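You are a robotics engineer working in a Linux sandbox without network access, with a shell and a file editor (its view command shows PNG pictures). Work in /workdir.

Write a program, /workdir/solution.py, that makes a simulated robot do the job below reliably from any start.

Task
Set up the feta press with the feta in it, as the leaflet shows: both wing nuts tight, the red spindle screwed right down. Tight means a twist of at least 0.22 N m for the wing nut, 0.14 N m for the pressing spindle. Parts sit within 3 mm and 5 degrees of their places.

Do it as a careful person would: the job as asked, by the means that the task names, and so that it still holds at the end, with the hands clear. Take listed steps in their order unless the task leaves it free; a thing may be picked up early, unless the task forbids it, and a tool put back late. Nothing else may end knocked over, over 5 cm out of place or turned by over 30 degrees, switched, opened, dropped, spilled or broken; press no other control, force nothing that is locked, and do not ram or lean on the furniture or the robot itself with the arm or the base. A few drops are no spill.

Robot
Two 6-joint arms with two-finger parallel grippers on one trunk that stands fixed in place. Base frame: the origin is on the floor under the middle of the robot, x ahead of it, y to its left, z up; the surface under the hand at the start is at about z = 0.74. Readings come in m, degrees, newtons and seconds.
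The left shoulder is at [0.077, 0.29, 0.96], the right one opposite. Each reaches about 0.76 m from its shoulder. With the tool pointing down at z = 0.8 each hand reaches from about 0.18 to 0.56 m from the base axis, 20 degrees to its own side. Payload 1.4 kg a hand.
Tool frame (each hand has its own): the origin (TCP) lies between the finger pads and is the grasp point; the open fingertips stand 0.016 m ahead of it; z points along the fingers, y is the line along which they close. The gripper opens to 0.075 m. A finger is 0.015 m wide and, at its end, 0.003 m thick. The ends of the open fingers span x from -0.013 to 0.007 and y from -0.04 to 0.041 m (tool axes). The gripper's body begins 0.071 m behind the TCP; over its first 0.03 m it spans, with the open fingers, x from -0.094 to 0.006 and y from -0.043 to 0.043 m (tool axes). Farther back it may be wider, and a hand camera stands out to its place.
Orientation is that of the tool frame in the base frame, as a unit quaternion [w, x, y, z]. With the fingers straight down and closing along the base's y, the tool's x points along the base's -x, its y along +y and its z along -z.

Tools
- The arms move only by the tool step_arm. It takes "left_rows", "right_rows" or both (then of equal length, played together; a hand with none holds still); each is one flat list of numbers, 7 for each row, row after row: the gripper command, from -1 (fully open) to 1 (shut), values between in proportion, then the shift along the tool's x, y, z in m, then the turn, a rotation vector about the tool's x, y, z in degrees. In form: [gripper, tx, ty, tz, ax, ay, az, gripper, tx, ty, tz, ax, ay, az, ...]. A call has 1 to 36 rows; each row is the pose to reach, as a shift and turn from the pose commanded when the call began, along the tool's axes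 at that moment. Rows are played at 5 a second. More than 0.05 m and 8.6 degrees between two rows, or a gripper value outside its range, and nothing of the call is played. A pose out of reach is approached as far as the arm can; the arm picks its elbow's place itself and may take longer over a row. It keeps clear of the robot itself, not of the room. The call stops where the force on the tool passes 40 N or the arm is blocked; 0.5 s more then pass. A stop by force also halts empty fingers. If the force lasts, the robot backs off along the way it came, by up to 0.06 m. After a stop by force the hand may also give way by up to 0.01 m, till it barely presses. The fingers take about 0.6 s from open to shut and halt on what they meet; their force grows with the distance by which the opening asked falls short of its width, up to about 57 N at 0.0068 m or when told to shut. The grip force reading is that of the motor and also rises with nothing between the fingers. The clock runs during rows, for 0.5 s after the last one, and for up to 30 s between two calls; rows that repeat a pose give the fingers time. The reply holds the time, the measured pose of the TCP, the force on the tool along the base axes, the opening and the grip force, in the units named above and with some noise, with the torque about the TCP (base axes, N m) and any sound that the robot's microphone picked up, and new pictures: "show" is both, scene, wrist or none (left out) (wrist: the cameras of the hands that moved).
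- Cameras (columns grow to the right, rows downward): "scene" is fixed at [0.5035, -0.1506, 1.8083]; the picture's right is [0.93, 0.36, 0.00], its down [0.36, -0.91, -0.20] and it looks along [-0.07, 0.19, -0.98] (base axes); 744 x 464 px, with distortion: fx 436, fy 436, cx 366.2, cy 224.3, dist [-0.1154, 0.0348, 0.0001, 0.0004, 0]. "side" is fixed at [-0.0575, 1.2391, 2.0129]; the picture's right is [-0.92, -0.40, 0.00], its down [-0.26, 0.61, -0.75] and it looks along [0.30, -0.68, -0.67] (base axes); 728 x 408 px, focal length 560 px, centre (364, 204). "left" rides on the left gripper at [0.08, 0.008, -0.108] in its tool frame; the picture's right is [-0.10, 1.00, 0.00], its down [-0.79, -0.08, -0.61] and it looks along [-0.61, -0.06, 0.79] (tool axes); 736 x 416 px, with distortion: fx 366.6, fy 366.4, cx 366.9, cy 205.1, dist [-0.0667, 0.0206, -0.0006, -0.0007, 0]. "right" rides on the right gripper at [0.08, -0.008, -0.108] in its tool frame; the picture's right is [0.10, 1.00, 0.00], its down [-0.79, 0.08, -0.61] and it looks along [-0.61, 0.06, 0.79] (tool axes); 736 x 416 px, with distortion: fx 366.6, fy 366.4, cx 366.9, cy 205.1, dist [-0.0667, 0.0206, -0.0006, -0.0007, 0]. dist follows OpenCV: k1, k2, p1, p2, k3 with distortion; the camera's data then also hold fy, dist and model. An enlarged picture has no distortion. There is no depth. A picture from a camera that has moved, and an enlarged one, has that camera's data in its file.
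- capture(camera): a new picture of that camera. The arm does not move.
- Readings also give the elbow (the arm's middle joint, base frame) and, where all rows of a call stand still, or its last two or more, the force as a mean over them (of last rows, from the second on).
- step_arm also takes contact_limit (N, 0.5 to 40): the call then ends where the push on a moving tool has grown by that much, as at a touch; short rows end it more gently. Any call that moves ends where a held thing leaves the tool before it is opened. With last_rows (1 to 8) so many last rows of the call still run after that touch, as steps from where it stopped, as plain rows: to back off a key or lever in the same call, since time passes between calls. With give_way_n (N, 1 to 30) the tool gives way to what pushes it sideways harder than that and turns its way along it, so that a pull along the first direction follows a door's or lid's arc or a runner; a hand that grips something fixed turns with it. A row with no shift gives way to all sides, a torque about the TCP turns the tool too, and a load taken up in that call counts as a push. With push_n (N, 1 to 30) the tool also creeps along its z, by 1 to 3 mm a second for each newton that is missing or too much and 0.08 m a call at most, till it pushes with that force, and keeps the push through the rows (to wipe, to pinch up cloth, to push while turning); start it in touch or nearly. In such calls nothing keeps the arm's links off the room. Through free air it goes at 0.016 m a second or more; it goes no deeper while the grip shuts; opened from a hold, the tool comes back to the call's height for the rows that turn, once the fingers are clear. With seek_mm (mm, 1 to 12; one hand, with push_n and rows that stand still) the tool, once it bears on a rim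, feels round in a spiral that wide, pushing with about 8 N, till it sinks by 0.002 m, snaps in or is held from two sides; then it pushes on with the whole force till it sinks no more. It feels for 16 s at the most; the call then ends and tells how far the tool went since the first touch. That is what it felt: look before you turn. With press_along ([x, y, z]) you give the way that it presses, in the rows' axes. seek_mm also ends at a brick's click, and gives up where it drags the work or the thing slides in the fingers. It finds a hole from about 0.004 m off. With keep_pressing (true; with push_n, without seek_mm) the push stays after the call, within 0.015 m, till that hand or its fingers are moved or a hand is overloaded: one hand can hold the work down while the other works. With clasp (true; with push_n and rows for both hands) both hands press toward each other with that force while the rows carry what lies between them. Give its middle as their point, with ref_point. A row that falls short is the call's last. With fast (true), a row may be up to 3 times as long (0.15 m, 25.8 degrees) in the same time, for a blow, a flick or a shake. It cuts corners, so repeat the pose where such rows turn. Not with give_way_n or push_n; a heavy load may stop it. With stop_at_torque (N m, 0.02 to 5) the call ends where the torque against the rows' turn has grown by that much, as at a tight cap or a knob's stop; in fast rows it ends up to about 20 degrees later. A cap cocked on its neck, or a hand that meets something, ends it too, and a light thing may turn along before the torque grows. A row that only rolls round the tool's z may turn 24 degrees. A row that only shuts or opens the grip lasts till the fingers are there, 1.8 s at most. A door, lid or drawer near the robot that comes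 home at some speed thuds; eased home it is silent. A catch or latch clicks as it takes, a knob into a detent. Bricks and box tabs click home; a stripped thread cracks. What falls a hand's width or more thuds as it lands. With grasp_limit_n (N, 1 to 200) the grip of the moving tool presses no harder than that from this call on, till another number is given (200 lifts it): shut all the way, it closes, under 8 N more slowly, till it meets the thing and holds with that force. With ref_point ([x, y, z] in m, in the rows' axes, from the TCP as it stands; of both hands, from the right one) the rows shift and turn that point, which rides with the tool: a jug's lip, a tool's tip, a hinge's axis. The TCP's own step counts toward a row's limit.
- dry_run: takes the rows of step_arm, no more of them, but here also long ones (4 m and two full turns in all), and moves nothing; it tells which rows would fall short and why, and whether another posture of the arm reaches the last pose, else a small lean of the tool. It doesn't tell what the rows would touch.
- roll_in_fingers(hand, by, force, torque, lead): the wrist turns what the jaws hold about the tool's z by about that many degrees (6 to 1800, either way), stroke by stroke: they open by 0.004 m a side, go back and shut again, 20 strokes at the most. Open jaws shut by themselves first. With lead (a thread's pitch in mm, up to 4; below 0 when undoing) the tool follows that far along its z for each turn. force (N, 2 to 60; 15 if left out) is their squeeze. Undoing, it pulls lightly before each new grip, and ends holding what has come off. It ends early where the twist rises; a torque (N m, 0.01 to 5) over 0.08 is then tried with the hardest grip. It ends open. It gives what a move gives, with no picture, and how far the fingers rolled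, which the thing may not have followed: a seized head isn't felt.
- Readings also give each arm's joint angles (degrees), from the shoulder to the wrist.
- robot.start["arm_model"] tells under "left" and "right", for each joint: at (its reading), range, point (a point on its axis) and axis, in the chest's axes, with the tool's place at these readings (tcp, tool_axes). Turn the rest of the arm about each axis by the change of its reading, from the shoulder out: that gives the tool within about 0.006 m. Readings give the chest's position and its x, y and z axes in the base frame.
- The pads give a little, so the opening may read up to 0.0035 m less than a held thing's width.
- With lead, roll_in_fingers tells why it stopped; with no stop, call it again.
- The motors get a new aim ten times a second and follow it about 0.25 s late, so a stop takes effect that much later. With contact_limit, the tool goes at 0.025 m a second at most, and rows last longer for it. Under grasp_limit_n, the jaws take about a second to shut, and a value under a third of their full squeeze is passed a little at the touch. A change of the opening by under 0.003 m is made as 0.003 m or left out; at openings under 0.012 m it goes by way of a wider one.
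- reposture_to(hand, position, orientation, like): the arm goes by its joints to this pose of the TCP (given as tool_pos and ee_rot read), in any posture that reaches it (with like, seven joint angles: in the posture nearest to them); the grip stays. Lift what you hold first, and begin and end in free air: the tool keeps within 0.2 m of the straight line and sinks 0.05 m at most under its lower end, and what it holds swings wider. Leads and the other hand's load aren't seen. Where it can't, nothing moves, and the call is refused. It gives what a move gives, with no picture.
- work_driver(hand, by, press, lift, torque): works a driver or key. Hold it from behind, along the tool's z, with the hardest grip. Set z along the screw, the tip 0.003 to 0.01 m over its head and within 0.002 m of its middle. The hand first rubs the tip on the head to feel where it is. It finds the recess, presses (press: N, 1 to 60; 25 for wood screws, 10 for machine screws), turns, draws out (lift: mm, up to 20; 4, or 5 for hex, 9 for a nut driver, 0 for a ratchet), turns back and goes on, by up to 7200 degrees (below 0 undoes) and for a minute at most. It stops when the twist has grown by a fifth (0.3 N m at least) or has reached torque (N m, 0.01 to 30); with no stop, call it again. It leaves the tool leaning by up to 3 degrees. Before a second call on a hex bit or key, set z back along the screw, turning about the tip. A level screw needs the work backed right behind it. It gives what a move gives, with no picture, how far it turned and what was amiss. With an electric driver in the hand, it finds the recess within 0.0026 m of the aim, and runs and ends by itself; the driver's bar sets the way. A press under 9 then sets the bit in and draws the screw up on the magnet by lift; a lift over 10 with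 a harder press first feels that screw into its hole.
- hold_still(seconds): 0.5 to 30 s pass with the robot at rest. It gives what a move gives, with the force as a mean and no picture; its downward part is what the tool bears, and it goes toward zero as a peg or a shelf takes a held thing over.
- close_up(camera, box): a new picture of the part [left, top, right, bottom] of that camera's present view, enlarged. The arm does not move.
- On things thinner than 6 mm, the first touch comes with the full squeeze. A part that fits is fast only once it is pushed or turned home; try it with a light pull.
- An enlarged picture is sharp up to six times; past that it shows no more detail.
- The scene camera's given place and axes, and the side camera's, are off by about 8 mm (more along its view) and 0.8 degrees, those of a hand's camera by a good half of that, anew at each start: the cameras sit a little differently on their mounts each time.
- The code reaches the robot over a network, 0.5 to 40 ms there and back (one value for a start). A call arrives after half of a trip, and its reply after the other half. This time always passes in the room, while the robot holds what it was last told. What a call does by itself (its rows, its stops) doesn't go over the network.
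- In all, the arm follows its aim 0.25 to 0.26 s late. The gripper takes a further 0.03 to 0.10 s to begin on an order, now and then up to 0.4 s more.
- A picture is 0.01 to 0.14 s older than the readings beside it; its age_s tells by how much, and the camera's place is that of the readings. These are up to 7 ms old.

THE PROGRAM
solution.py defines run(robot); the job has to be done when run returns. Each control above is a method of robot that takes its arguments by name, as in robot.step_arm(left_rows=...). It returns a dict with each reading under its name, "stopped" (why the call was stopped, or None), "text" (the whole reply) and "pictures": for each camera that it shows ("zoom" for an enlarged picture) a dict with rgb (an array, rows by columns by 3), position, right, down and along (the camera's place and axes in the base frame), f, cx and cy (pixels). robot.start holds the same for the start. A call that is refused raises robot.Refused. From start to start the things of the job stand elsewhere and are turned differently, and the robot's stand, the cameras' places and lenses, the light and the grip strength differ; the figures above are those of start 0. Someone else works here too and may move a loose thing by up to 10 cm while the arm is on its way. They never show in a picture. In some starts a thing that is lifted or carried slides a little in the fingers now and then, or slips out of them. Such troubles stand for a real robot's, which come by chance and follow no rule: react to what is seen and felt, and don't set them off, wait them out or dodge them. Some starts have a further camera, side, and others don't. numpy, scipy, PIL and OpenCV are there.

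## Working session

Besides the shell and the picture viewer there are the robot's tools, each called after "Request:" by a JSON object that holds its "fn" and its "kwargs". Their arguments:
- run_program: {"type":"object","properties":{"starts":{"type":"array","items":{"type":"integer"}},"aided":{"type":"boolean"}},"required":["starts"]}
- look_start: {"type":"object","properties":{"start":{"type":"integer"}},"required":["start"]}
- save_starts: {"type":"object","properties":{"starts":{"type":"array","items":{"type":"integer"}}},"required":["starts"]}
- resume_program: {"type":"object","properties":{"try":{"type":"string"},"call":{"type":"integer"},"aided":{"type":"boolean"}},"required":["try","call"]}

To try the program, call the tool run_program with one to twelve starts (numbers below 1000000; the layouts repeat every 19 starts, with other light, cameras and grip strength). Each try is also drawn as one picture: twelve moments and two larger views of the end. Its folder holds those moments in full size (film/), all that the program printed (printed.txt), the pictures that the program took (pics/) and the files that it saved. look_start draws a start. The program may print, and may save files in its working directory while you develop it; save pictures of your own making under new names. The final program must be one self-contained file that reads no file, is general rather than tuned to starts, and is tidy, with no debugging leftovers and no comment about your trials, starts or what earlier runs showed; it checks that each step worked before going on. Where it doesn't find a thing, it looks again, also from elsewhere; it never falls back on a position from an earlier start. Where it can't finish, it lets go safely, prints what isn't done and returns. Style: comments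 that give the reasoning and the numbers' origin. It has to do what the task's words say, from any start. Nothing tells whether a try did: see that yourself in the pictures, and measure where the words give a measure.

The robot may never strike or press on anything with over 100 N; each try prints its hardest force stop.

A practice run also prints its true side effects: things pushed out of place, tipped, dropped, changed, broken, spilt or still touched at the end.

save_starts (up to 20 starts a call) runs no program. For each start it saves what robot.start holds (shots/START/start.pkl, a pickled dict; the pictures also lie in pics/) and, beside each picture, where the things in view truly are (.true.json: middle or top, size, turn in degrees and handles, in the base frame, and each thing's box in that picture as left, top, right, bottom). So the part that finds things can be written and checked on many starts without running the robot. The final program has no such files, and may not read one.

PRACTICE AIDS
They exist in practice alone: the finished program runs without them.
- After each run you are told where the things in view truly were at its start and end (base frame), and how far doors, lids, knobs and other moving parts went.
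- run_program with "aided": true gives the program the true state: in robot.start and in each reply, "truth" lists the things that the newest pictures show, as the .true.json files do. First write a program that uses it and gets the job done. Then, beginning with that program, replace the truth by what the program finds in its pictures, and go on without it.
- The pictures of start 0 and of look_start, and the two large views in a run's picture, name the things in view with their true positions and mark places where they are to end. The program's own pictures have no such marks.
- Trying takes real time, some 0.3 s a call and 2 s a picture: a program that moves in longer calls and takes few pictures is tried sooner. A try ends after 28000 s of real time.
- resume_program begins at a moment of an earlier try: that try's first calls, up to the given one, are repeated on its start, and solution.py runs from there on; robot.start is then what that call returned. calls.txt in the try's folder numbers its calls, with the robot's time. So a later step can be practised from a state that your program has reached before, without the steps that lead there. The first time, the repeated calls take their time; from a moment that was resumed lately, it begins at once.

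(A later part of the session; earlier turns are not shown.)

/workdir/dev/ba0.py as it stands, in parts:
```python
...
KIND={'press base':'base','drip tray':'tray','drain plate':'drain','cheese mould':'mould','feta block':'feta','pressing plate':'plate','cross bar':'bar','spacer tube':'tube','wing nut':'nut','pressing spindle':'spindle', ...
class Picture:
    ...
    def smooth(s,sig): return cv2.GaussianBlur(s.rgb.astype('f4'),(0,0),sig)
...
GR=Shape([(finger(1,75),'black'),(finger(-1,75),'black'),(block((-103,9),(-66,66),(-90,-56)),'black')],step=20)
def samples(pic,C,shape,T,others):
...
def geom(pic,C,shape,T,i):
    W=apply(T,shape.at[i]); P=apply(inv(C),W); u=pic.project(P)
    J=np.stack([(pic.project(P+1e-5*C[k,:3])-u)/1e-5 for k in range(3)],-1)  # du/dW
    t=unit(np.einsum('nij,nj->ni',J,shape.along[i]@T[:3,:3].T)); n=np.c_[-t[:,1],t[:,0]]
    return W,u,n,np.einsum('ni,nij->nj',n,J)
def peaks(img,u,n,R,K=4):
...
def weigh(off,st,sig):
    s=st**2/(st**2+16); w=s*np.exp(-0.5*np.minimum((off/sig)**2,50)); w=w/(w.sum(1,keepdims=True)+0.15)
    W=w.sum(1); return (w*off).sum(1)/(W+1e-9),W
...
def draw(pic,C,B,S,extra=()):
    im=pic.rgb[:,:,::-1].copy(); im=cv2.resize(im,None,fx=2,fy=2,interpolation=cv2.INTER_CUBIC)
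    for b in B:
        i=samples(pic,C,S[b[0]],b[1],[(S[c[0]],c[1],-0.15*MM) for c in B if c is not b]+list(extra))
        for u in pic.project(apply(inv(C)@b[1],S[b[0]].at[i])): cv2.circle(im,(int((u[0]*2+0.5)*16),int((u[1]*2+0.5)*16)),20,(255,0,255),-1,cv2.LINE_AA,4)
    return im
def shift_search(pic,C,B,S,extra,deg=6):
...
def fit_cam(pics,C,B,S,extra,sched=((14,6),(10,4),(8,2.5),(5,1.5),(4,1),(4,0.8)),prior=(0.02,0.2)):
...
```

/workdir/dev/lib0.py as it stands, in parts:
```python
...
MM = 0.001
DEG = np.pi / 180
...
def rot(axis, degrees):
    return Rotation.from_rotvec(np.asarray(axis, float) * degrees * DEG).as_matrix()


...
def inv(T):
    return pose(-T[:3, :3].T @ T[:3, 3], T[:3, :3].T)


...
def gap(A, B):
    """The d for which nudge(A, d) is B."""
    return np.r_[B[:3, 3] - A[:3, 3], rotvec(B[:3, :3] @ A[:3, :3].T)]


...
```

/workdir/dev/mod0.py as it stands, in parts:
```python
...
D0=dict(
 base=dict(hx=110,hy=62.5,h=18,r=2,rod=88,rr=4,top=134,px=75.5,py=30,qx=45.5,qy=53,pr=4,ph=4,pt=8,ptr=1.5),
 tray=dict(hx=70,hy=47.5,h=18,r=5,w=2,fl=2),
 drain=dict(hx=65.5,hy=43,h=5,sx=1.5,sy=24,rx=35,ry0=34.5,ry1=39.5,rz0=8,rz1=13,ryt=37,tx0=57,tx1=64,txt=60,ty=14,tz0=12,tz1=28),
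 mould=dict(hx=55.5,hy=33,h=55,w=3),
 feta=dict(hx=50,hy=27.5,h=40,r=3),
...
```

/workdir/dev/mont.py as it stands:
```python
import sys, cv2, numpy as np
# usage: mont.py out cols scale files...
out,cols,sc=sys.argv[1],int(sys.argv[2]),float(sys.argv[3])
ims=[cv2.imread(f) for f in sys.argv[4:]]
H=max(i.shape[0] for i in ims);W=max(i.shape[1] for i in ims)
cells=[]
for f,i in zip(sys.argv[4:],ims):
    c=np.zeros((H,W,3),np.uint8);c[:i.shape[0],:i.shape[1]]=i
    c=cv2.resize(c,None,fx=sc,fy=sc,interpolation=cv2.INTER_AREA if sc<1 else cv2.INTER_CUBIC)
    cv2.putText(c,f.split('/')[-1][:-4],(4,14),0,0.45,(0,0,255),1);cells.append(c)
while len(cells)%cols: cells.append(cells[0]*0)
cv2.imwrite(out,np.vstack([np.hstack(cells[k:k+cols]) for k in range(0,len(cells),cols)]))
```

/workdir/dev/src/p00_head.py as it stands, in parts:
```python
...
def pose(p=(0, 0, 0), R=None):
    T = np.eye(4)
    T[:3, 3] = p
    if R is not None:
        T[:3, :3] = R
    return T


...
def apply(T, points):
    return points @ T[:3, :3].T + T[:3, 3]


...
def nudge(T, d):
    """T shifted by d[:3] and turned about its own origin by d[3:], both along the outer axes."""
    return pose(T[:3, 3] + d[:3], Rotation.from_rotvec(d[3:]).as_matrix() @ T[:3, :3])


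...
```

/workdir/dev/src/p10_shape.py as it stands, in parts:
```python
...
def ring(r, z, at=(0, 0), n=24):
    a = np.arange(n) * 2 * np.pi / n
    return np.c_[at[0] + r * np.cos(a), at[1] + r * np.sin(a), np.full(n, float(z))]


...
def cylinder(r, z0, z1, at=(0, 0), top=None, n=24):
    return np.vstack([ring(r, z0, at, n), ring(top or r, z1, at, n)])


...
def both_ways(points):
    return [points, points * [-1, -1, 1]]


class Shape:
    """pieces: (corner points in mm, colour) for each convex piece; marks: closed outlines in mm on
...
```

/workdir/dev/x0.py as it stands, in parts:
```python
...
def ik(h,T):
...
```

View /workdir/pics/m.png

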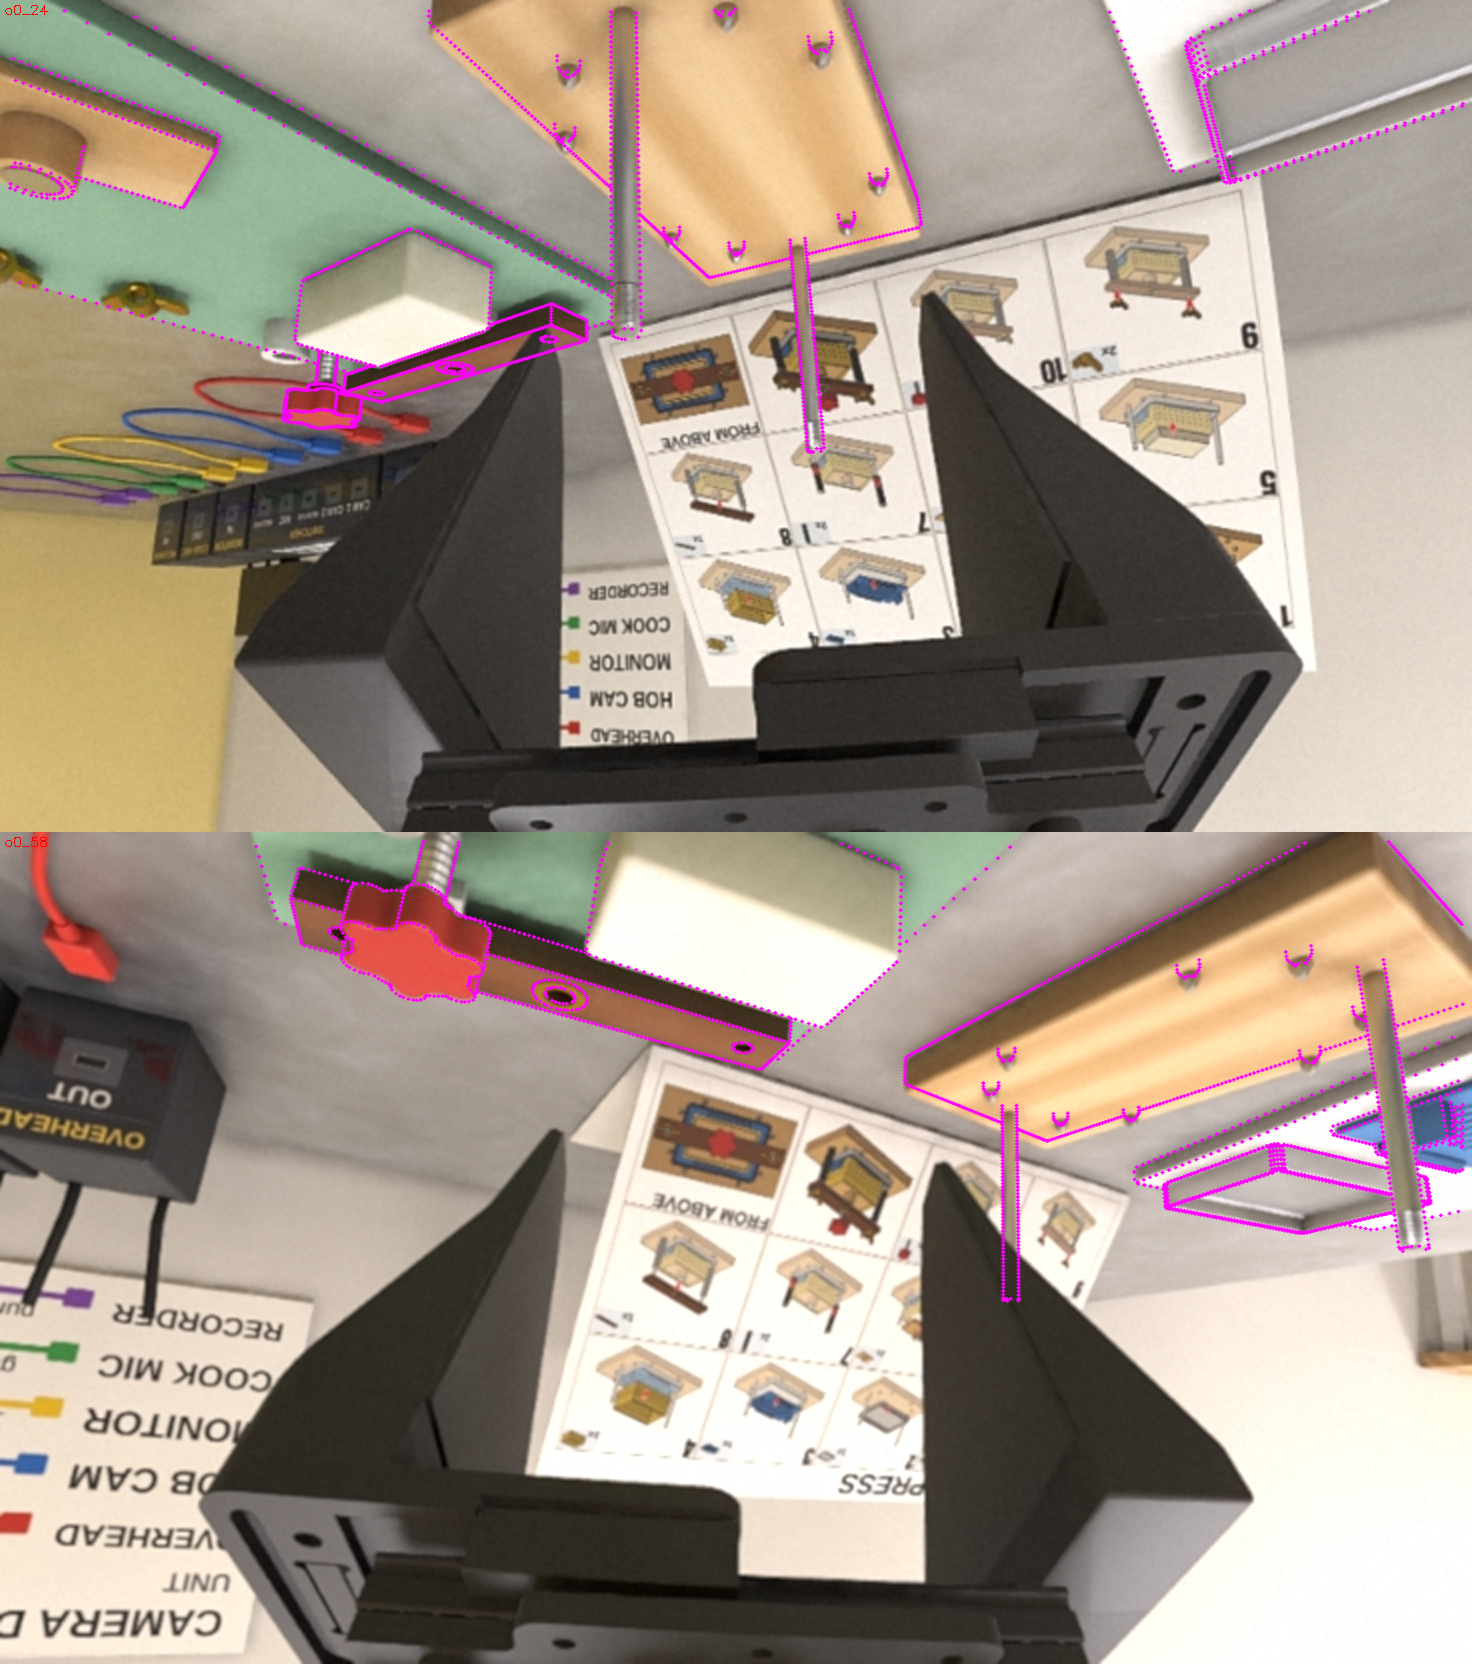

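```bash
cd /workdir/dev; cat > ba1.py <<'EOF'
from ba0 import *
import os
D=copy.deepcopy(D0); D['base'].update(h=21); D['drain'].update(h=6); D['nut'].update(h=13,x0=8,z0=3,x1=21,z1=12,x2=21,z2=20,x3=15,z3=23,x4=7.5,z4=13,x5=11.5)
D['drain'].update(rz0=9,rz1=14)
import mod0
_b=mod0.build
def build(kind,d):
    if kind=='nut':
        w=np.array([[x,y,z] for y in(-d['t'],d['t']) for x,z in[(7,d['z0']),(d['x5'],d['z0']),(d['x1'],d['z1']),(d['x1'],d['z2']),(d['x3'],d['z3']),(7,d['z4'])]])
        return Shape([(cylinder(d['r'],0,d['h'],n=32),'brass')]+[(p,'brass') for p in both_ways(w)],[ring(d['ri'],d['h'])],1)
    return _b(kind,d)
FIX={'base':['hx','hy','top'],'tray':['fl'],'bar':['hx'],'nut':['x0','x2','x4'],'green':['h'],'white':['h'],'drain':[],'tube':['h'],'spindle':['h']}
def world(tr):
    B=[]
    for o in tr:
        k=KIND.get(o['name'])
        if not k: continue
        R=rot(Z,o['yaw']); c=np.array(o['centre']); p=np.array([c[0],c[1],o['foot_top_z'][0]])
        if k in('green','white'):
            R=rot(Z,o['yaw']+90)
        if o['tilt']==90: R=R@rot(X,90); p=c-R[:,2]*o['size'][2]/2; p[2]=0.752+o['size'][1]/2
        B.append([k,pose(p,R),o])
        if k=='green': B.append(['holder',pose(apply(pose(p,R),np.array([0.06,-0.055,0.012])),R),o])
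    return B
def dimjac(kind):
    s=S[kind]; out={}
    key=lambda s:np.c_[s.at/MM,3*(s.n1+s.n2),3*np.abs(s.along)]
    for name in D[kind]:
        if name in FIX.get(kind,[]): continue
        d=dict(D[kind]); d[name]+=0.05; s2=build(kind,d)
        dist,j=cKDTree(key(s2)).query(key(s)); v=s2.at[j]-s.at; v-=s.along*(v*s.along).sum(1,keepdims=True); v/=0.05
        v[np.linalg.norm(v,axis=1)>2.5*MM]=0; out[name]=v
    return out
if __name__=='__main__':
  if os.path.exists('ba1.pkl') and len(sys.argv)>1:
    D,W,CAM=pickle.load(open('ba1.pkl','rb'))
  else: W={};CAM={}
  S={k:build(k,d) for k,d in D.items()}
  V=[]
  for run in('0','4'):
    tr,log=pickle.load(open(f'../runs/004_start{run}/log.pkl','rb'))
    if run not in W: W[run]=world(tr)
    B=W[run]
    for j,l in enumerate(log):
        if l['cam']=='side': continue
        pic=Picture(l['pic'])
        if l['cam']=='scene':
            if j==0: V.append(dict(run=run,key=(run,'scene'),pics=[],M=None))
            V[-1]['pics'].append(pic); V[-1]['told']=pic.told
        elif l.get('full'): V.append(dict(run=run,key=(run,j),pics=[pic],M=inv(l['tool'])@pic.told,told=pic.told,hand=l['cam']))
        else: V[-1]['pics'].append(pic)
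  ex=lambda v,C:[] if v['M'] is None else [(GR,C@inv(v['M']),8*MM)]
  for v in V:
    if v['key'] in CAM: continue
    B=W[v['run']]
    try:
        if v['M'] is None:
            C=shift_search(v['pics'][6],v['told'],B,S,[],2.4); C,q=fit_cam(v['pics'],C,B,S,[])
        else:
            C=shift_search(v['pics'][0],v['told'],B,S,ex(v,v['told'])); C,q=fit_cam(v['pics'][:1],C,B,S,ex(v,C))
    except ValueError: continue
    g=gap(v['told'],C)
    if np.linalg.norm(g[3:])<7*DEG and q>0.6: CAM[v['key']]=C
  V=[v for v in V if v['key'] in CAM]; print(len(V),'views')
  for it,(R,sig) in enumerate([(12,4),(10,3),(8,2),(6,1.5),(5,1),(4,0.8),(4,0.7),(4,0.7)][(3 if len(sys.argv)>1 else 0):]):
    DJ={k:dimjac(k) for k in D}; idx={};n=0
    for k in D:
        for name in DJ[k]: idx[k,name]=n;n+=1
    nd=n
    for run in W:
        for j,b in enumerate(W[run]): idx[run,'b',j]=n;n+=6
    for v in V: idx[v['key']]=n;n+=6
    H=np.zeros((n,n));g_=np.zeros(n); stat={}
    for v in V:
        C=CAM[v['key']];B=W[v['run']]
        for pic in v['pics']:
            im=pic.smooth(0.8)
            for j,b in enumerate(B):
                i=samples(pic,C,S[b[0]],b[1],[(S[c[0]],c[1],-0.15*MM) for c in B if c is not b]+ex(v,C))
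                if len(i)==0: continue
                P,u,nn,g=geom(pic,C,S[b[0]],b[1],i); off,st=peaks(im,u,nn,R); r,w=weigh(off,st,sig)
                stat.setdefault(b[0],[]).append(w)
                w=w/sig**2*0.2
                gl=g@b[1][:3,:3]
                J=np.c_[-g,-np.cross(P-C[:3,3],g),g,np.cross(P-b[1][:3,3],g),np.array([(gl*dj[i]).sum(1) for dj in DJ[b[0]].values()]).T]
                ix=np.r_[idx[v['key']]+np.arange(6),idx[v['run'],'b',j]+np.arange(6),[idx[b[0],nm] for nm in DJ[b[0]]]].astype(int)
                H[np.ix_(ix,ix)]+=J.T@(J*w[:,None]); g_[ix]+=J.T@(w*r)
        k=idx[v['key']]+np.arange(6); H[k,k]+=[0.01**-2]*3+[0.05**-2]*3
    H[np.arange(nd),np.arange(nd)]+=1.0
    for run in W:
        T0=world([b[2] for b in W[run] if b[0]!='holder'])
        for j,b in enumerate(W[run]):
            k=idx[run,'b',j]+np.arange(6); o=b[2]
            sd=np.array([0.6e-3,0.6e-3,0.02e-3,2e-4,2e-4,0.5*DEG])
            if o['tilt']==90: sd=np.array([2e-3,2e-3,0.5e-3,.05,.05,.05])
            if b[0] in('holder','white'): sd[:2]=0.02
            if b[0]=='spindle': sd[5]=1
            if b[0] in('drain','bar'): sd[2]=0.3e-3
            H[k,k]+=sd**-2; g_[k]+=gap(b[1],T0[j][1])/sd**2
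    d=np.linalg.solve(H,g_)*1.2
    for k in D:
        for name in DJ[k]: D[k][name]+=d[idx[k,name]]
    for run in W:
        for j,b in enumerate(W[run]): b[1]=nudge(b[1],d[idx[run,'b',j]:][:6])
    for v in V: CAM[v['key']]=nudge(CAM[v['key']],d[idx[v['key']]:][:6])
    S={k:build(k,dd) for k,dd in D.items()}
    print(it,{k:round(float(np.concatenate(w).mean()),2) for k,w in stat.items()},flush=True)
  for k in D: print(k,{a:round(float(b),1) for a,b in D[k].items()})
  for run in W:
    for b,b0 in zip(W[run],world([b[2] for b in W[run] if b[0]!='holder'])):
        g=gap(b0[1],b[1]); print(run,b[0],np.round(g[:3]*1000,1),np.round(g[3:]/DEG,1))
  pickle.dump((D,W,CAM),open('ba1.pkl','wb'))
  for v in V:
    if v['key'][0]=='4' and v['key'][1] in(26,32,40,60,84,98) : cv2.imwrite(f'../pics/o{v["key"][1]}.png',draw(v['pics'][-1],CAM[v['key']],W['4'],S))
EOF
time python3 ba1.py
```

```text
74 views
0 {'base': 0.89, 'tray': 0.9, 'plate': 0.89, 'green': 0.58, 'white': 0.59, 'drain': 0.9, 'mould': 0.89, 'tube': 0.88, 'feta': 0.89, 'bar': 0.89, 'nut': 0.89, 'spindle': 0.87, 'holder': 0.76}
1 {'base': 0.88, 'tray': 0.88, 'plate': 0.88, 'green': 0.52, 'white': 0.52, 'drain': 0.89, 'mould': 0.88, 'tube': 0.87, 'feta': 0.88, 'bar': 0.87, 'nut': 0.87, 'spindle': 0.86, 'holder': 0.7}
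2 {'base': 0.85, 'tray': 0.85, 'plate': 0.85, 'green': 0.42, 'white': 0.42, 'drain': 0.86, 'mould': 0.87, 'tube': 0.86, 'feta': 0.86, 'bar': 0.84, 'nut': 0.85, 'spindle': 0.82, 'holder': 0.6}
3 {'base': 0.83, 'tray': 0.82, 'plate': 0.82, 'green': 0.35, 'white': 0.35, 'drain': 0.84, 'mould': 0.86, 'tube': 0.85, 'feta': 0.84, 'bar': 0.82, 'nut': 0.83, 'spindle': 0.79, 'holder': 0.51}
4 {'base': 0.76, 'tray': 0.74, 'plate': 0.77, 'green': 0.26, 'white': 0.25, 'drain': 0.8, 'mould': 0.85, 'tube': 0.84, 'feta': 0.81, 'bar': 0.79, 'nut': 0.77, 'spindle': 0.72, 'holder': 0.39}
5 {'base': 0.74, 'tray': 0.69, 'plate': 0.75, 'green': 0.21, 'white': 0.2, 'drain': 0.78, 'mould': 0.84, 'tube': 0.83, 'feta': 0.78, 'bar': 0.77, 'nut': 0.73, 'spindle': 0.68, 'holder': 0.33}
6 {'base': 0.73, 'tray': 0.65, 'plate': 0.73, 'green': 0.19, 'white': 0.17, 'drain': 0.77, 'mould': 0.83, 'tube': 0.82, 'feta': 0.77, 'bar': 0.76, 'nut': 0.7, 'spindle': 0.65, 'holder': 0.29}
7 {'base': 0.73, 'tray': 0.66, 'plate': 0.73, 'green': 0.19, 'white': 0.17, 'drain': 0.77, 'mould': 0.83, 'tube': 0.82, 'feta': 0.77, 'bar': 0.76, 'nut': 0.7, 'spindle': 0.66, 'holder': 0.3}
base {'hx': 110.0, 'hy': 62.5, 'h': 24.8, 'r': 3.7, 'rod': 88.2, 'rr': 3.9, 'top': 134.0, 'px': 75.1, 'py': 30.1, 'qx': 45.1, 'qy': 52.6, 'pr': 3.8, 'ph': 2.4, 'pt': 6.1, 'ptr': 0.9}
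tray {'hx': 69.2, 'hy': 46.8, 'h': 17.4, 'r': 3.2, 'w': 1.8, 'fl': 2.0}
drain {'hx': 64.9, 'hy': 42.7, 'h': 5.5, 'sx': 1.4, 'sy': 23.9, 'rx': 34.9, 'ry0': 33.9, 'ry1': 39.8, 'rz0': 8.3, 'rz1': 12.5, 'ryt': 37.0, 'tx0': 56.7, 'tx1': 64.4, 'txt': 59.6, 'ty': 13.8, 'tz0': 19.4, 'tz1': 27.3}
mould {'hx': 55.5, 'hy': 33.0, 'h': 55.0, 'w': 3.6}
feta {'hx': 50.1, 'hy': 27.4, 'h': 40.5, 'r': 4.5}
plate {'hx': 50.7, 'hy': 28.2, 'h': 7.3, 'br': 12.9, 'bh': 29.2, 'dr': 9.1}
bar {'hx': 105.0, 'hy': 16.0, 'h': 13.4, 'hole': 88.2, 'hr': 4.6, 'br': 12.1, 'bi': 6.5}
tube {'r': 8.9, 'h': 86.0, 'ri': 4.8}
nut {'r': 8.5, 'h': 13.0, 'ri': 5.1, 't': 1.8, 'x0': 8.0, 'z0': 3.0, 'x1': 20.7, 'z1': 12.2, 'x2': 21.0, 'z2': 20.8, 'x3': 15.0, 'z3': 22.6, 'x4': 7.5, 'z4': 12.8, 'x5': 11.7}
spindle {'sr': 5.3, 'sl': 40.6, 'cr': 10.1, 'cz': 49.3, 'h': 63.0, 'lr': 6.0, 'ld': 17.5, 'core': 18.3}
holder {'r': 11.4, 'h': 20.9, 'ri': 5.7}
green {'hx': 125.3, 'hy': 165.2, 'h': 12.0}
white {'x0': -124.8, 'x1': 124.8, 'hy': 165.1, 'h': 12.0}
0 base [ 0.4 -0.1  0. ] [ 0.   0.  -0.4]
0 tray [ 0.1  0.  -0. ] [-0.   0.  -0.4]
0 drain [ 0.1 -0.1  0.3] [-0.   0.  -0.4]
0 mould [-0.3 -0.2 -0. ] [-0. -0. -0.]
0 feta [ 0.4 -0.   0. ] [-0.  -0.  -0.2]
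0 plate [-0.2 -0.2  0. ] [-0.  -0.  -0.3]
0 bar [ 0.  -0.   0.7] [-0.   0.  -0.2]
0 tube [ 0.   0.5 -0. ] [-0.  -0.  -0.1]
0 tube [-0.3  0.1  0. ] [ 0. -0.  0.]
0 nut [-0.3 -0.3 -0.1] [-0.1 -0.3  0.2]
0 nut [-0.5 -0.8 -0.2] [-0.2 -0.5 -0.1]
0 spindle [-0.6  0.2 -0. ] [-0.  -0.   0.4]
0 green [0.5 0.1 0. ] [-0. -0.  0.]
0 holder [-0.2 -0.4  0. ] [ 0.  0. -0.]
0 white [ 0.4 -0.2 -0. ] [0.  0.  0.3]
4 base [ 0.3 -0.3 -0. ] [-0.   0.   0.4]
4 tray [-0.5  0.   0. ] [ 0.   0.  -0.1]
4 drain [0.1 0.5 0.5] [ 0.  -0.  -0.1]
4 mould [-0.3  0.2  0. ] [-0.  -0.   0.4]
4 feta [-0.3 -0.8  0. ] [0.  0.  0.3]
4 plate [-0.5 -0.   0. ] [ 0.  -0.  -0.5]
4 bar [ 0.3 -0.2  0.3] [-0.  -0.   0.2]
4 tube [ 0.2  0.7 -0. ] [ 0. -0.  0.]
4 tube [0.2 0.3 0. ] [-0. -0.  0.]
4 nut [-0.1 -0.3 -0.1] [ 0.  -0.1  0.5]
4 nut [-0.2 -0.1  0. ] [ 0.  -0.   0.2]
4 spindle [-0.9 -1.3 -0.6] [ 0.4  0.1 -0.4]
4 white [-0.5  0.3  0. ] [-0.   0.   0.1]
4 green [ 0.8 -0.1 -0. ] [-0.   0.  -0.2]
4 holder [ 0.1 -0.3 -0. ] [-0. -0.  0.]
real	2m26.756s
user	3m12.932s
sys	0m1.730s
```

```bash
cd /workdir; ls pics; python3 dev/mont.py pics/m.png 2 0.65 pics/o26.png pics/o32.png pics/o40.png pics/o60.png pics/o84.png pics/o98.png
```

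```text
m.png
m1.png
o0_24.png
o0_34.png
o0_58.png
o26.png
o32.png
o40.png
o60.png
o84.png
o98.png
ov0.png
ov1.png
ov2.png
ov3.png
ov4.png
```

View /workdir/pics/m.png

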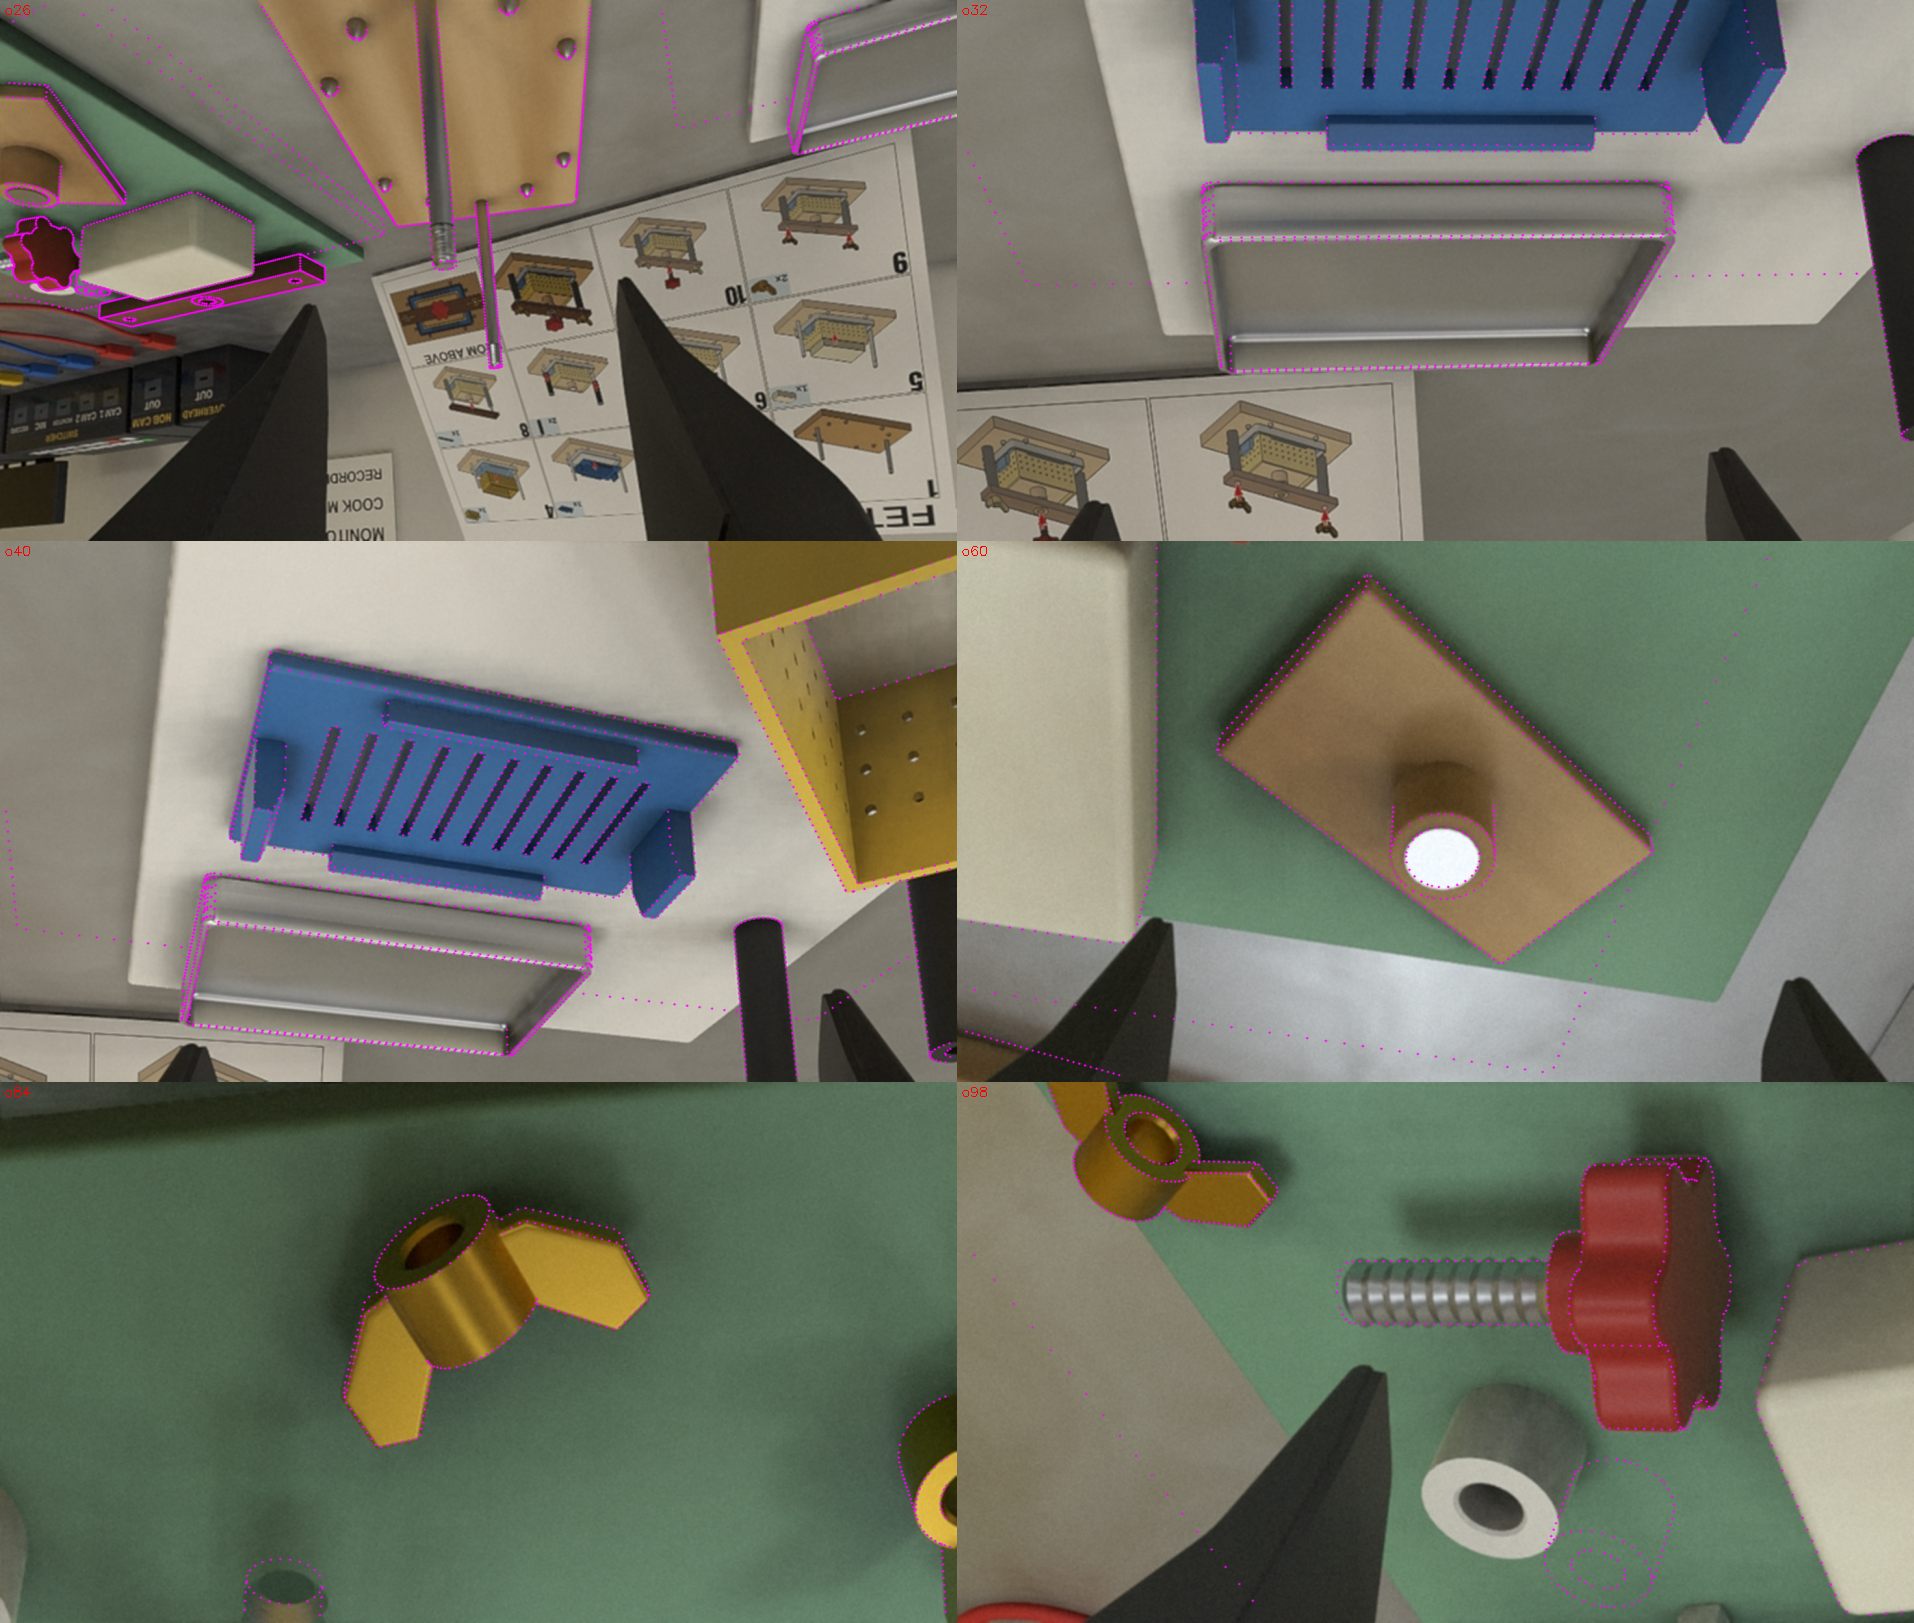

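```bash
cd /workdir/dev; sed -i "s/R=rot(Z,o\['yaw'\]+90)/pass/; s/np.array(\[0.06,-0.055,0.012\])/np.array([0.055,0.06,0.012])/" ba1.py
python3 - <<'EOF'
from ba1 import *
D,W,CAM=pickle.load(open('ba1.pkl','rb'))
for run in W:
    T0=world([b[2] for b in W[run] if b[0]!='holder'])
    for b,b0 in zip(W[run],T0):
        if b[0] in('green','white','holder'): b[1]=b0[1]
pickle.dump((D,W,CAM),open('ba1.pkl','wb'))
EOF
sed -i 's/\[(3 if len(sys.argv)>1 else 0):\]/[(1 if len(sys.argv)>1 else 0):]/' ba1.py; python3 ba1.py x | grep -E "^7|^6|\{|holder|green|white" | tail -21
cat > err0.py <<'EOF'
from ba1 import *
import x0
from scipy.optimize import least_squares
D,W,CAM=pickle.load(open('ba1.pkl','rb'))
def fk(h,q):
    az,q2,q3,q4,b,ro=np.radians(q); r=np.array([np.cos(az),np.sin(az),0]); l=np.array([-r[1],r[0],0])
    dr=lambda a:np.sin(a)*r+np.cos(a)*Z; ph=q2+q3+q4
    W=np.array([0.06,0.3 if h=='left' else -0.3,0.96])+0.02*r+0.264*dr(q2)+0.2522*dr(q2+q3-np.radians(13.76))+0.0738*dr(ph)
    z=np.cos(b)*dr(ph)+np.sin(b)*l; xr=dr(ph+np.pi/2); x=np.cos(ro)*xr+np.sin(ro)*np.cross(z,xr)
    return pose(W+0.1665*z+0.0443*x,np.c_[x,np.cross(z,x),z])
for run in '04':
  tr,log=pickle.load(open(f'../runs/004_start{run}/log.pkl','rb'))
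  g=gap(Picture(log[0]['pic']).told,CAM[run,'scene']); print('scene err',np.round(g[:3]*1e3,1),np.round(g[3:]/DEG,2))
  for h in HANDS:
    rows=[(j,l) for j,l in enumerate(log) if l.get('full') and l['cam']==h and (run,j) in CAM]
    Ms=[inv(l['tool'])@Picture(l['pic']).told for j,l in rows]; M=pose(np.mean([m[:3,3] for m in Ms],0),Rotation.from_matrix([m[:3,:3] for m in Ms]).mean().as_matrix())
    tool=[Picture(l['pic']).told@inv(M) for j,l in rows]; Q=[x0.ik(h,t) for t in tool]
    keep=[i for i,q in enumerate(Q) if q is not None]
    def res(p,pr=True):
        out=[]
        for i in keep:
            g=gap(fk(h,Q[i]+p[:6])@M@nudge(np.eye(4),np.r_[p[6:9]*MM,p[9:12]*DEG]),CAM[run,rows[i][0]]); out+=list(g[:3]/MM)+list(g[3:]/DEG*4)
        return np.r_[out,p[:6]/3,p[6:9]/4,p[9:12]/0.4] if pr else np.array(out).reshape(-1,6)/[1,1,1,4,4,4]
    p=least_squares(res,np.zeros(12),loss='soft_l1').x
    print(run,h,'dq',np.round(p[:6],2),'mount',np.round(p[6:],2)); r=res(p,False); print('  rms',np.round(np.sqrt(np.median(r**2,0))*1.48,2))
    if run=='4' and h=='right':
        for i,rr in zip(keep,r): print('   ',np.round(Q[i]).astype(int),np.round(rr,2))
EOF
python3 err0.py
```

```text
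5 {'base': 0.73, 'tray': 0.65, 'plate': 0.73, 'green': 0.78, 'white': 0.73, 'drain': 0.76, 'mould': 0.83, 'tube': 0.82, 'feta': 0.76, 'bar': 0.76, 'nut': 0.7, 'spindle': 0.66, 'holder': 0.3}
6 {'base': 0.73, 'tray': 0.66, 'plate': 0.73, 'green': 0.78, 'white': 0.73, 'drain': 0.76, 'mould': 0.83, 'tube': 0.82, 'feta': 0.76, 'bar': 0.76, 'nut': 0.7, 'spindle': 0.66, 'holder': 0.3}
base {'hx': 110.0, 'hy': 62.5, 'h': 25.2, 'r': 4.2, 'rod': 88.2, 'rr': 3.9, 'top': 134.0, 'px': 75.0, 'py': 30.0, 'qx': 45.0, 'qy': 52.5, 'pr': 3.8, 'ph': 2.1, 'pt': 5.6, 'ptr': 1.4}
tray {'hx': 69.2, 'hy': 46.7, 'h': 17.6, 'r': 3.0, 'w': 1.8, 'fl': 2.0}
drain {'hx': 64.9, 'hy': 42.6, 'h': 5.5, 'sx': 1.4, 'sy': 23.9, 'rx': 34.9, 'ry0': 33.9, 'ry1': 39.8, 'rz0': 8.3, 'rz1': 12.5, 'ryt': 37.0, 'tx0': 56.7, 'tx1': 64.4, 'txt': 59.6, 'ty': 13.8, 'tz0': 19.4, 'tz1': 27.3}
mould {'hx': 55.6, 'hy': 33.0, 'h': 55.1, 'w': 3.6}
feta {'hx': 50.2, 'hy': 27.4, 'h': 40.8, 'r': 4.7}
plate {'hx': 50.7, 'hy': 28.2, 'h': 7.5, 'br': 12.9, 'bh': 29.3, 'dr': 9.1}
bar {'hx': 105.0, 'hy': 16.0, 'h': 13.4, 'hole': 88.1, 'hr': 4.6, 'br': 12.1, 'bi': 6.5}
tube {'r': 8.9, 'h': 86.0, 'ri': 4.8}
nut {'r': 8.5, 'h': 13.0, 'ri': 5.1, 't': 1.8, 'x0': 8.0, 'z0': 3.0, 'x1': 20.7, 'z1': 12.2, 'x2': 21.0, 'z2': 20.8, 'x3': 15.0, 'z3': 22.6, 'x4': 7.5, 'z4': 12.8, 'x5': 11.7}
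spindle {'sr': 5.4, 'sl': 40.6, 'cr': 10.0, 'cz': 49.4, 'h': 63.0, 'lr': 6.0, 'ld': 17.5, 'core': 18.3}
holder {'r': 11.1, 'h': 21.4, 'ri': 5.8}
green {'hx': 124.6, 'hy': 164.7, 'h': 12.0}
white {'x0': -124.5, 'x1': 124.6, 'hy': 164.4, 'h': 12.0}
0 green [-0.1 -0.4 -0. ] [-0.  -0.  -0.2]
0 holder [-0.4 -0.2 -0. ] [ 0. -0.  0.]
0 white [-0.3 -0.1 -0. ] [ 0.  -0.  -0.4]
4 white [-0.3 -0.1 -0.1] [ 0.  -0.  -0.1]
4 green [-0.5 -0.2 -0. ] [ 0.  -0.   0.2]
4 holder [ 0.3 -0.1  0. ] [-0. -0.  0.]
scene err [-1.9  1.1 -3.2] [ 0.16 -0.15  0.25]
0 left dq [ 0.18  1.5  -1.75  2.64 -0.71 -0.09] mount [ 0.02  5.76 -1.46  0.49  0.    0.  ]
  rms [1.89 1.63 3.79 0.25 0.23 0.07]
0 right dq [ 0.29 -2.91  3.47 -3.77 -0.12  4.47] mount [-1.92  2.14 -7.02 -0.04 -0.52 -0.15]
  rms [2.12 2.49 6.45 0.13 0.21 0.09]Traceback (most recent call last):
  File "/workdir/dev/err0.py", line 13, in <module>
    g=gap(Picture(log[0]['pic']).told,CAM[run,'scene']); print('scene err',np.round(g[:3]*1e3,1),np.round(g[3:]/DEG,2))
                                      ~~~^^^^^^^^^^^^^
KeyError: ('4', 'scene')
```

```bash
cd /workdir/dev; sed -i "s/^  g=gap(Picture(log\[0\].*$//; s/if run=='4' and h=='right'/if h=='right'/" err0.py; python3 err0.py
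```

```text
0 left dq [ 0.18  1.5  -1.75  2.64 -0.71 -0.09] mount [ 0.02  5.76 -1.46  0.49  0.    0.  ]
  rms [1.89 1.63 3.79 0.25 0.23 0.07]
0 right dq [ 0.29 -2.91  3.47 -3.77 -0.12  4.47] mount [-1.92  2.14 -7.02 -0.04 -0.52 -0.15]
  rms [2.12 2.49 6.45 0.13 0.21 0.09]
    [ 25  49  46  78 -14  66] [-3.97 -1.9  -6.49  0.16  0.08 -0.03]
    [ 10  48  48  77  14 -66] [-4.62  0.7  -5.99 -0.08  0.14  0.05]
    [ 17 -17 139  17   1  -1] [ 0.81  0.54  9.58 -0.08  0.06  0.01]
    [27 24 89 67  0  0] [-0.32  2.74 -1.78 -0.09 -0.06 -0.34]
    [ 38  12 103  59 -14  70] [-0.79  3.29  1.11  0.12  0.05 -0.06]
    [ 15  12 103  60  14 -71] [-1.04  2.57  1.35 -0.06 -0.15  0.03]
    [ 16 -44 149  40  11 -23] [-3.38  0.58 14.41 -0.05 -0.76 -0.12]
    [ 18  13 112  19   1  -7] [ 1.42  0.33  3.25 -0.08  0.29  0.06]
    [ 21  38  72  67 -17  63] [-1.93 -2.61 -4.2   0.24 -0.06 -0.11]
    [  4  39  68  71   9 -71] [-3.73  0.01 -3.99 -0.09 -0.09 -0.05]
    [  7 -31 147  26   3 -10] [-1.030e+00 -9.900e-01  1.166e+01 -1.000e-02 -1.800e-01  1.000e-01]
    [11 36 74 73 -4 -4] [-1.05 -2.33 -4.51  0.37 -0.13 -0.26]
    [ 20  22  94  60 -17  65] [-1.17 -1.43 -1.68  0.18 -0.27 -0.01]
    [  0  24  90  63  10 -73] [-1.45 -0.11 -1.01 -0.03 -0.18 -0.07]
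    [ -1 -44 150  38   7 -20] [-1.77 -2.69 13.47 -0.15 -0.7   0.24]
    [ -1 -44 150  38   7 -20] [-2.58 -2.45 14.96 -0.21 -0.35  0.17]
4 left dq [-0.3   0.    0.36 -0.1   0.5  -0.08] mount [ 1.6  -1.23 -6.77 -0.66 -0.07 -0.11]
  rms [0.81 0.69 1.31 0.39 0.2  0.12]
4 right dq [-0.43  1.78 -1.82  2.34 -0.7  -0.62] mount [-2.5   7.89  3.42 -0.53 -0.59 -0.26]
  rms [2.27 1.74 3.53 0.23 0.28 0.09]
    [ 32  43  58  73 -13  66] [ 2.41  3.55  3.03 -0.27  0.19  0.15]
    [ 17  43  57  73  14 -67] [4.   0.6  2.76 0.05 0.29 0.05]
    [ 24 -21 142  19   1   0] [-0.14 -0.87 -6.9  -0.15  0.18  0.05]
    [33 37 69 74  0  0] [ 1.96 -0.5   2.57 -0.3  -0.3  -0.19]
    [ 42  24  88  64 -14  69] [ 2.2  -0.17 -0.88 -0.49  0.1  -0.06]
    [ 23  23  88  63  14 -69] [ 2.86 -1.6   1.18 -0.2   0.2   0.12]
    [ 28 -38 149  32   6  -9] [ 1.69 -1.47 -9.86 -0.15  0.12  0.07]
    [ 19   1 125  16   1  -4] [-1.48  0.75 -3.41 -0.04  0.2   0.34]
    [13 34 75 73 -2 -2] [ 0.48  3.23  3.23  0.13 -0.23 -0.04]
    [ 23  21  94  61 -16  67] [-0.1   1.63 -0.15  0.02 -0.07  0.02]
    [  3  22  91  64  11 -72] [ 0.62  3.05  1.03  0.09 -0.06  0.05]
    [  4 -43 149  39   8 -17] [ 1.200e+00  3.370e+00 -1.077e+01  1.600e-01  1.000e-02 -1.000e-02]
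    [23 27 88 70 -3 -8] [-0.83 -0.2   0.52  0.2  -0.71 -0.22]
    [ 33  13 106  59 -15  61] [ 0.35 -0.03 -1.23 -0.16 -0.06 -0.12]
    [ 11  18  98  65  10 -79] [ 1.59  0.88  0.73  0.   -0.07 -0.04]
    [ -6 -54 149  56  19 -35] [  2.94   4.48 -12.48   0.17  -0.81  -0.1 ]
    [25 58 39 84 -3 -7] [-0.51 -1.55 -1.58 -1.11  2.46 -0.11]
    [ 32  37  74  67 -16  59] [ 1.85  0.85  2.19 -0.1   0.17  0.04]
    [ 16  42  65  74  10 -74] [ 4.93 -1.41  1.84  0.61  0.27  0.05]
    [ 16 -22 143  24   7 -15] [-0.4   0.4  -7.17 -0.03  0.15  0.03]
```

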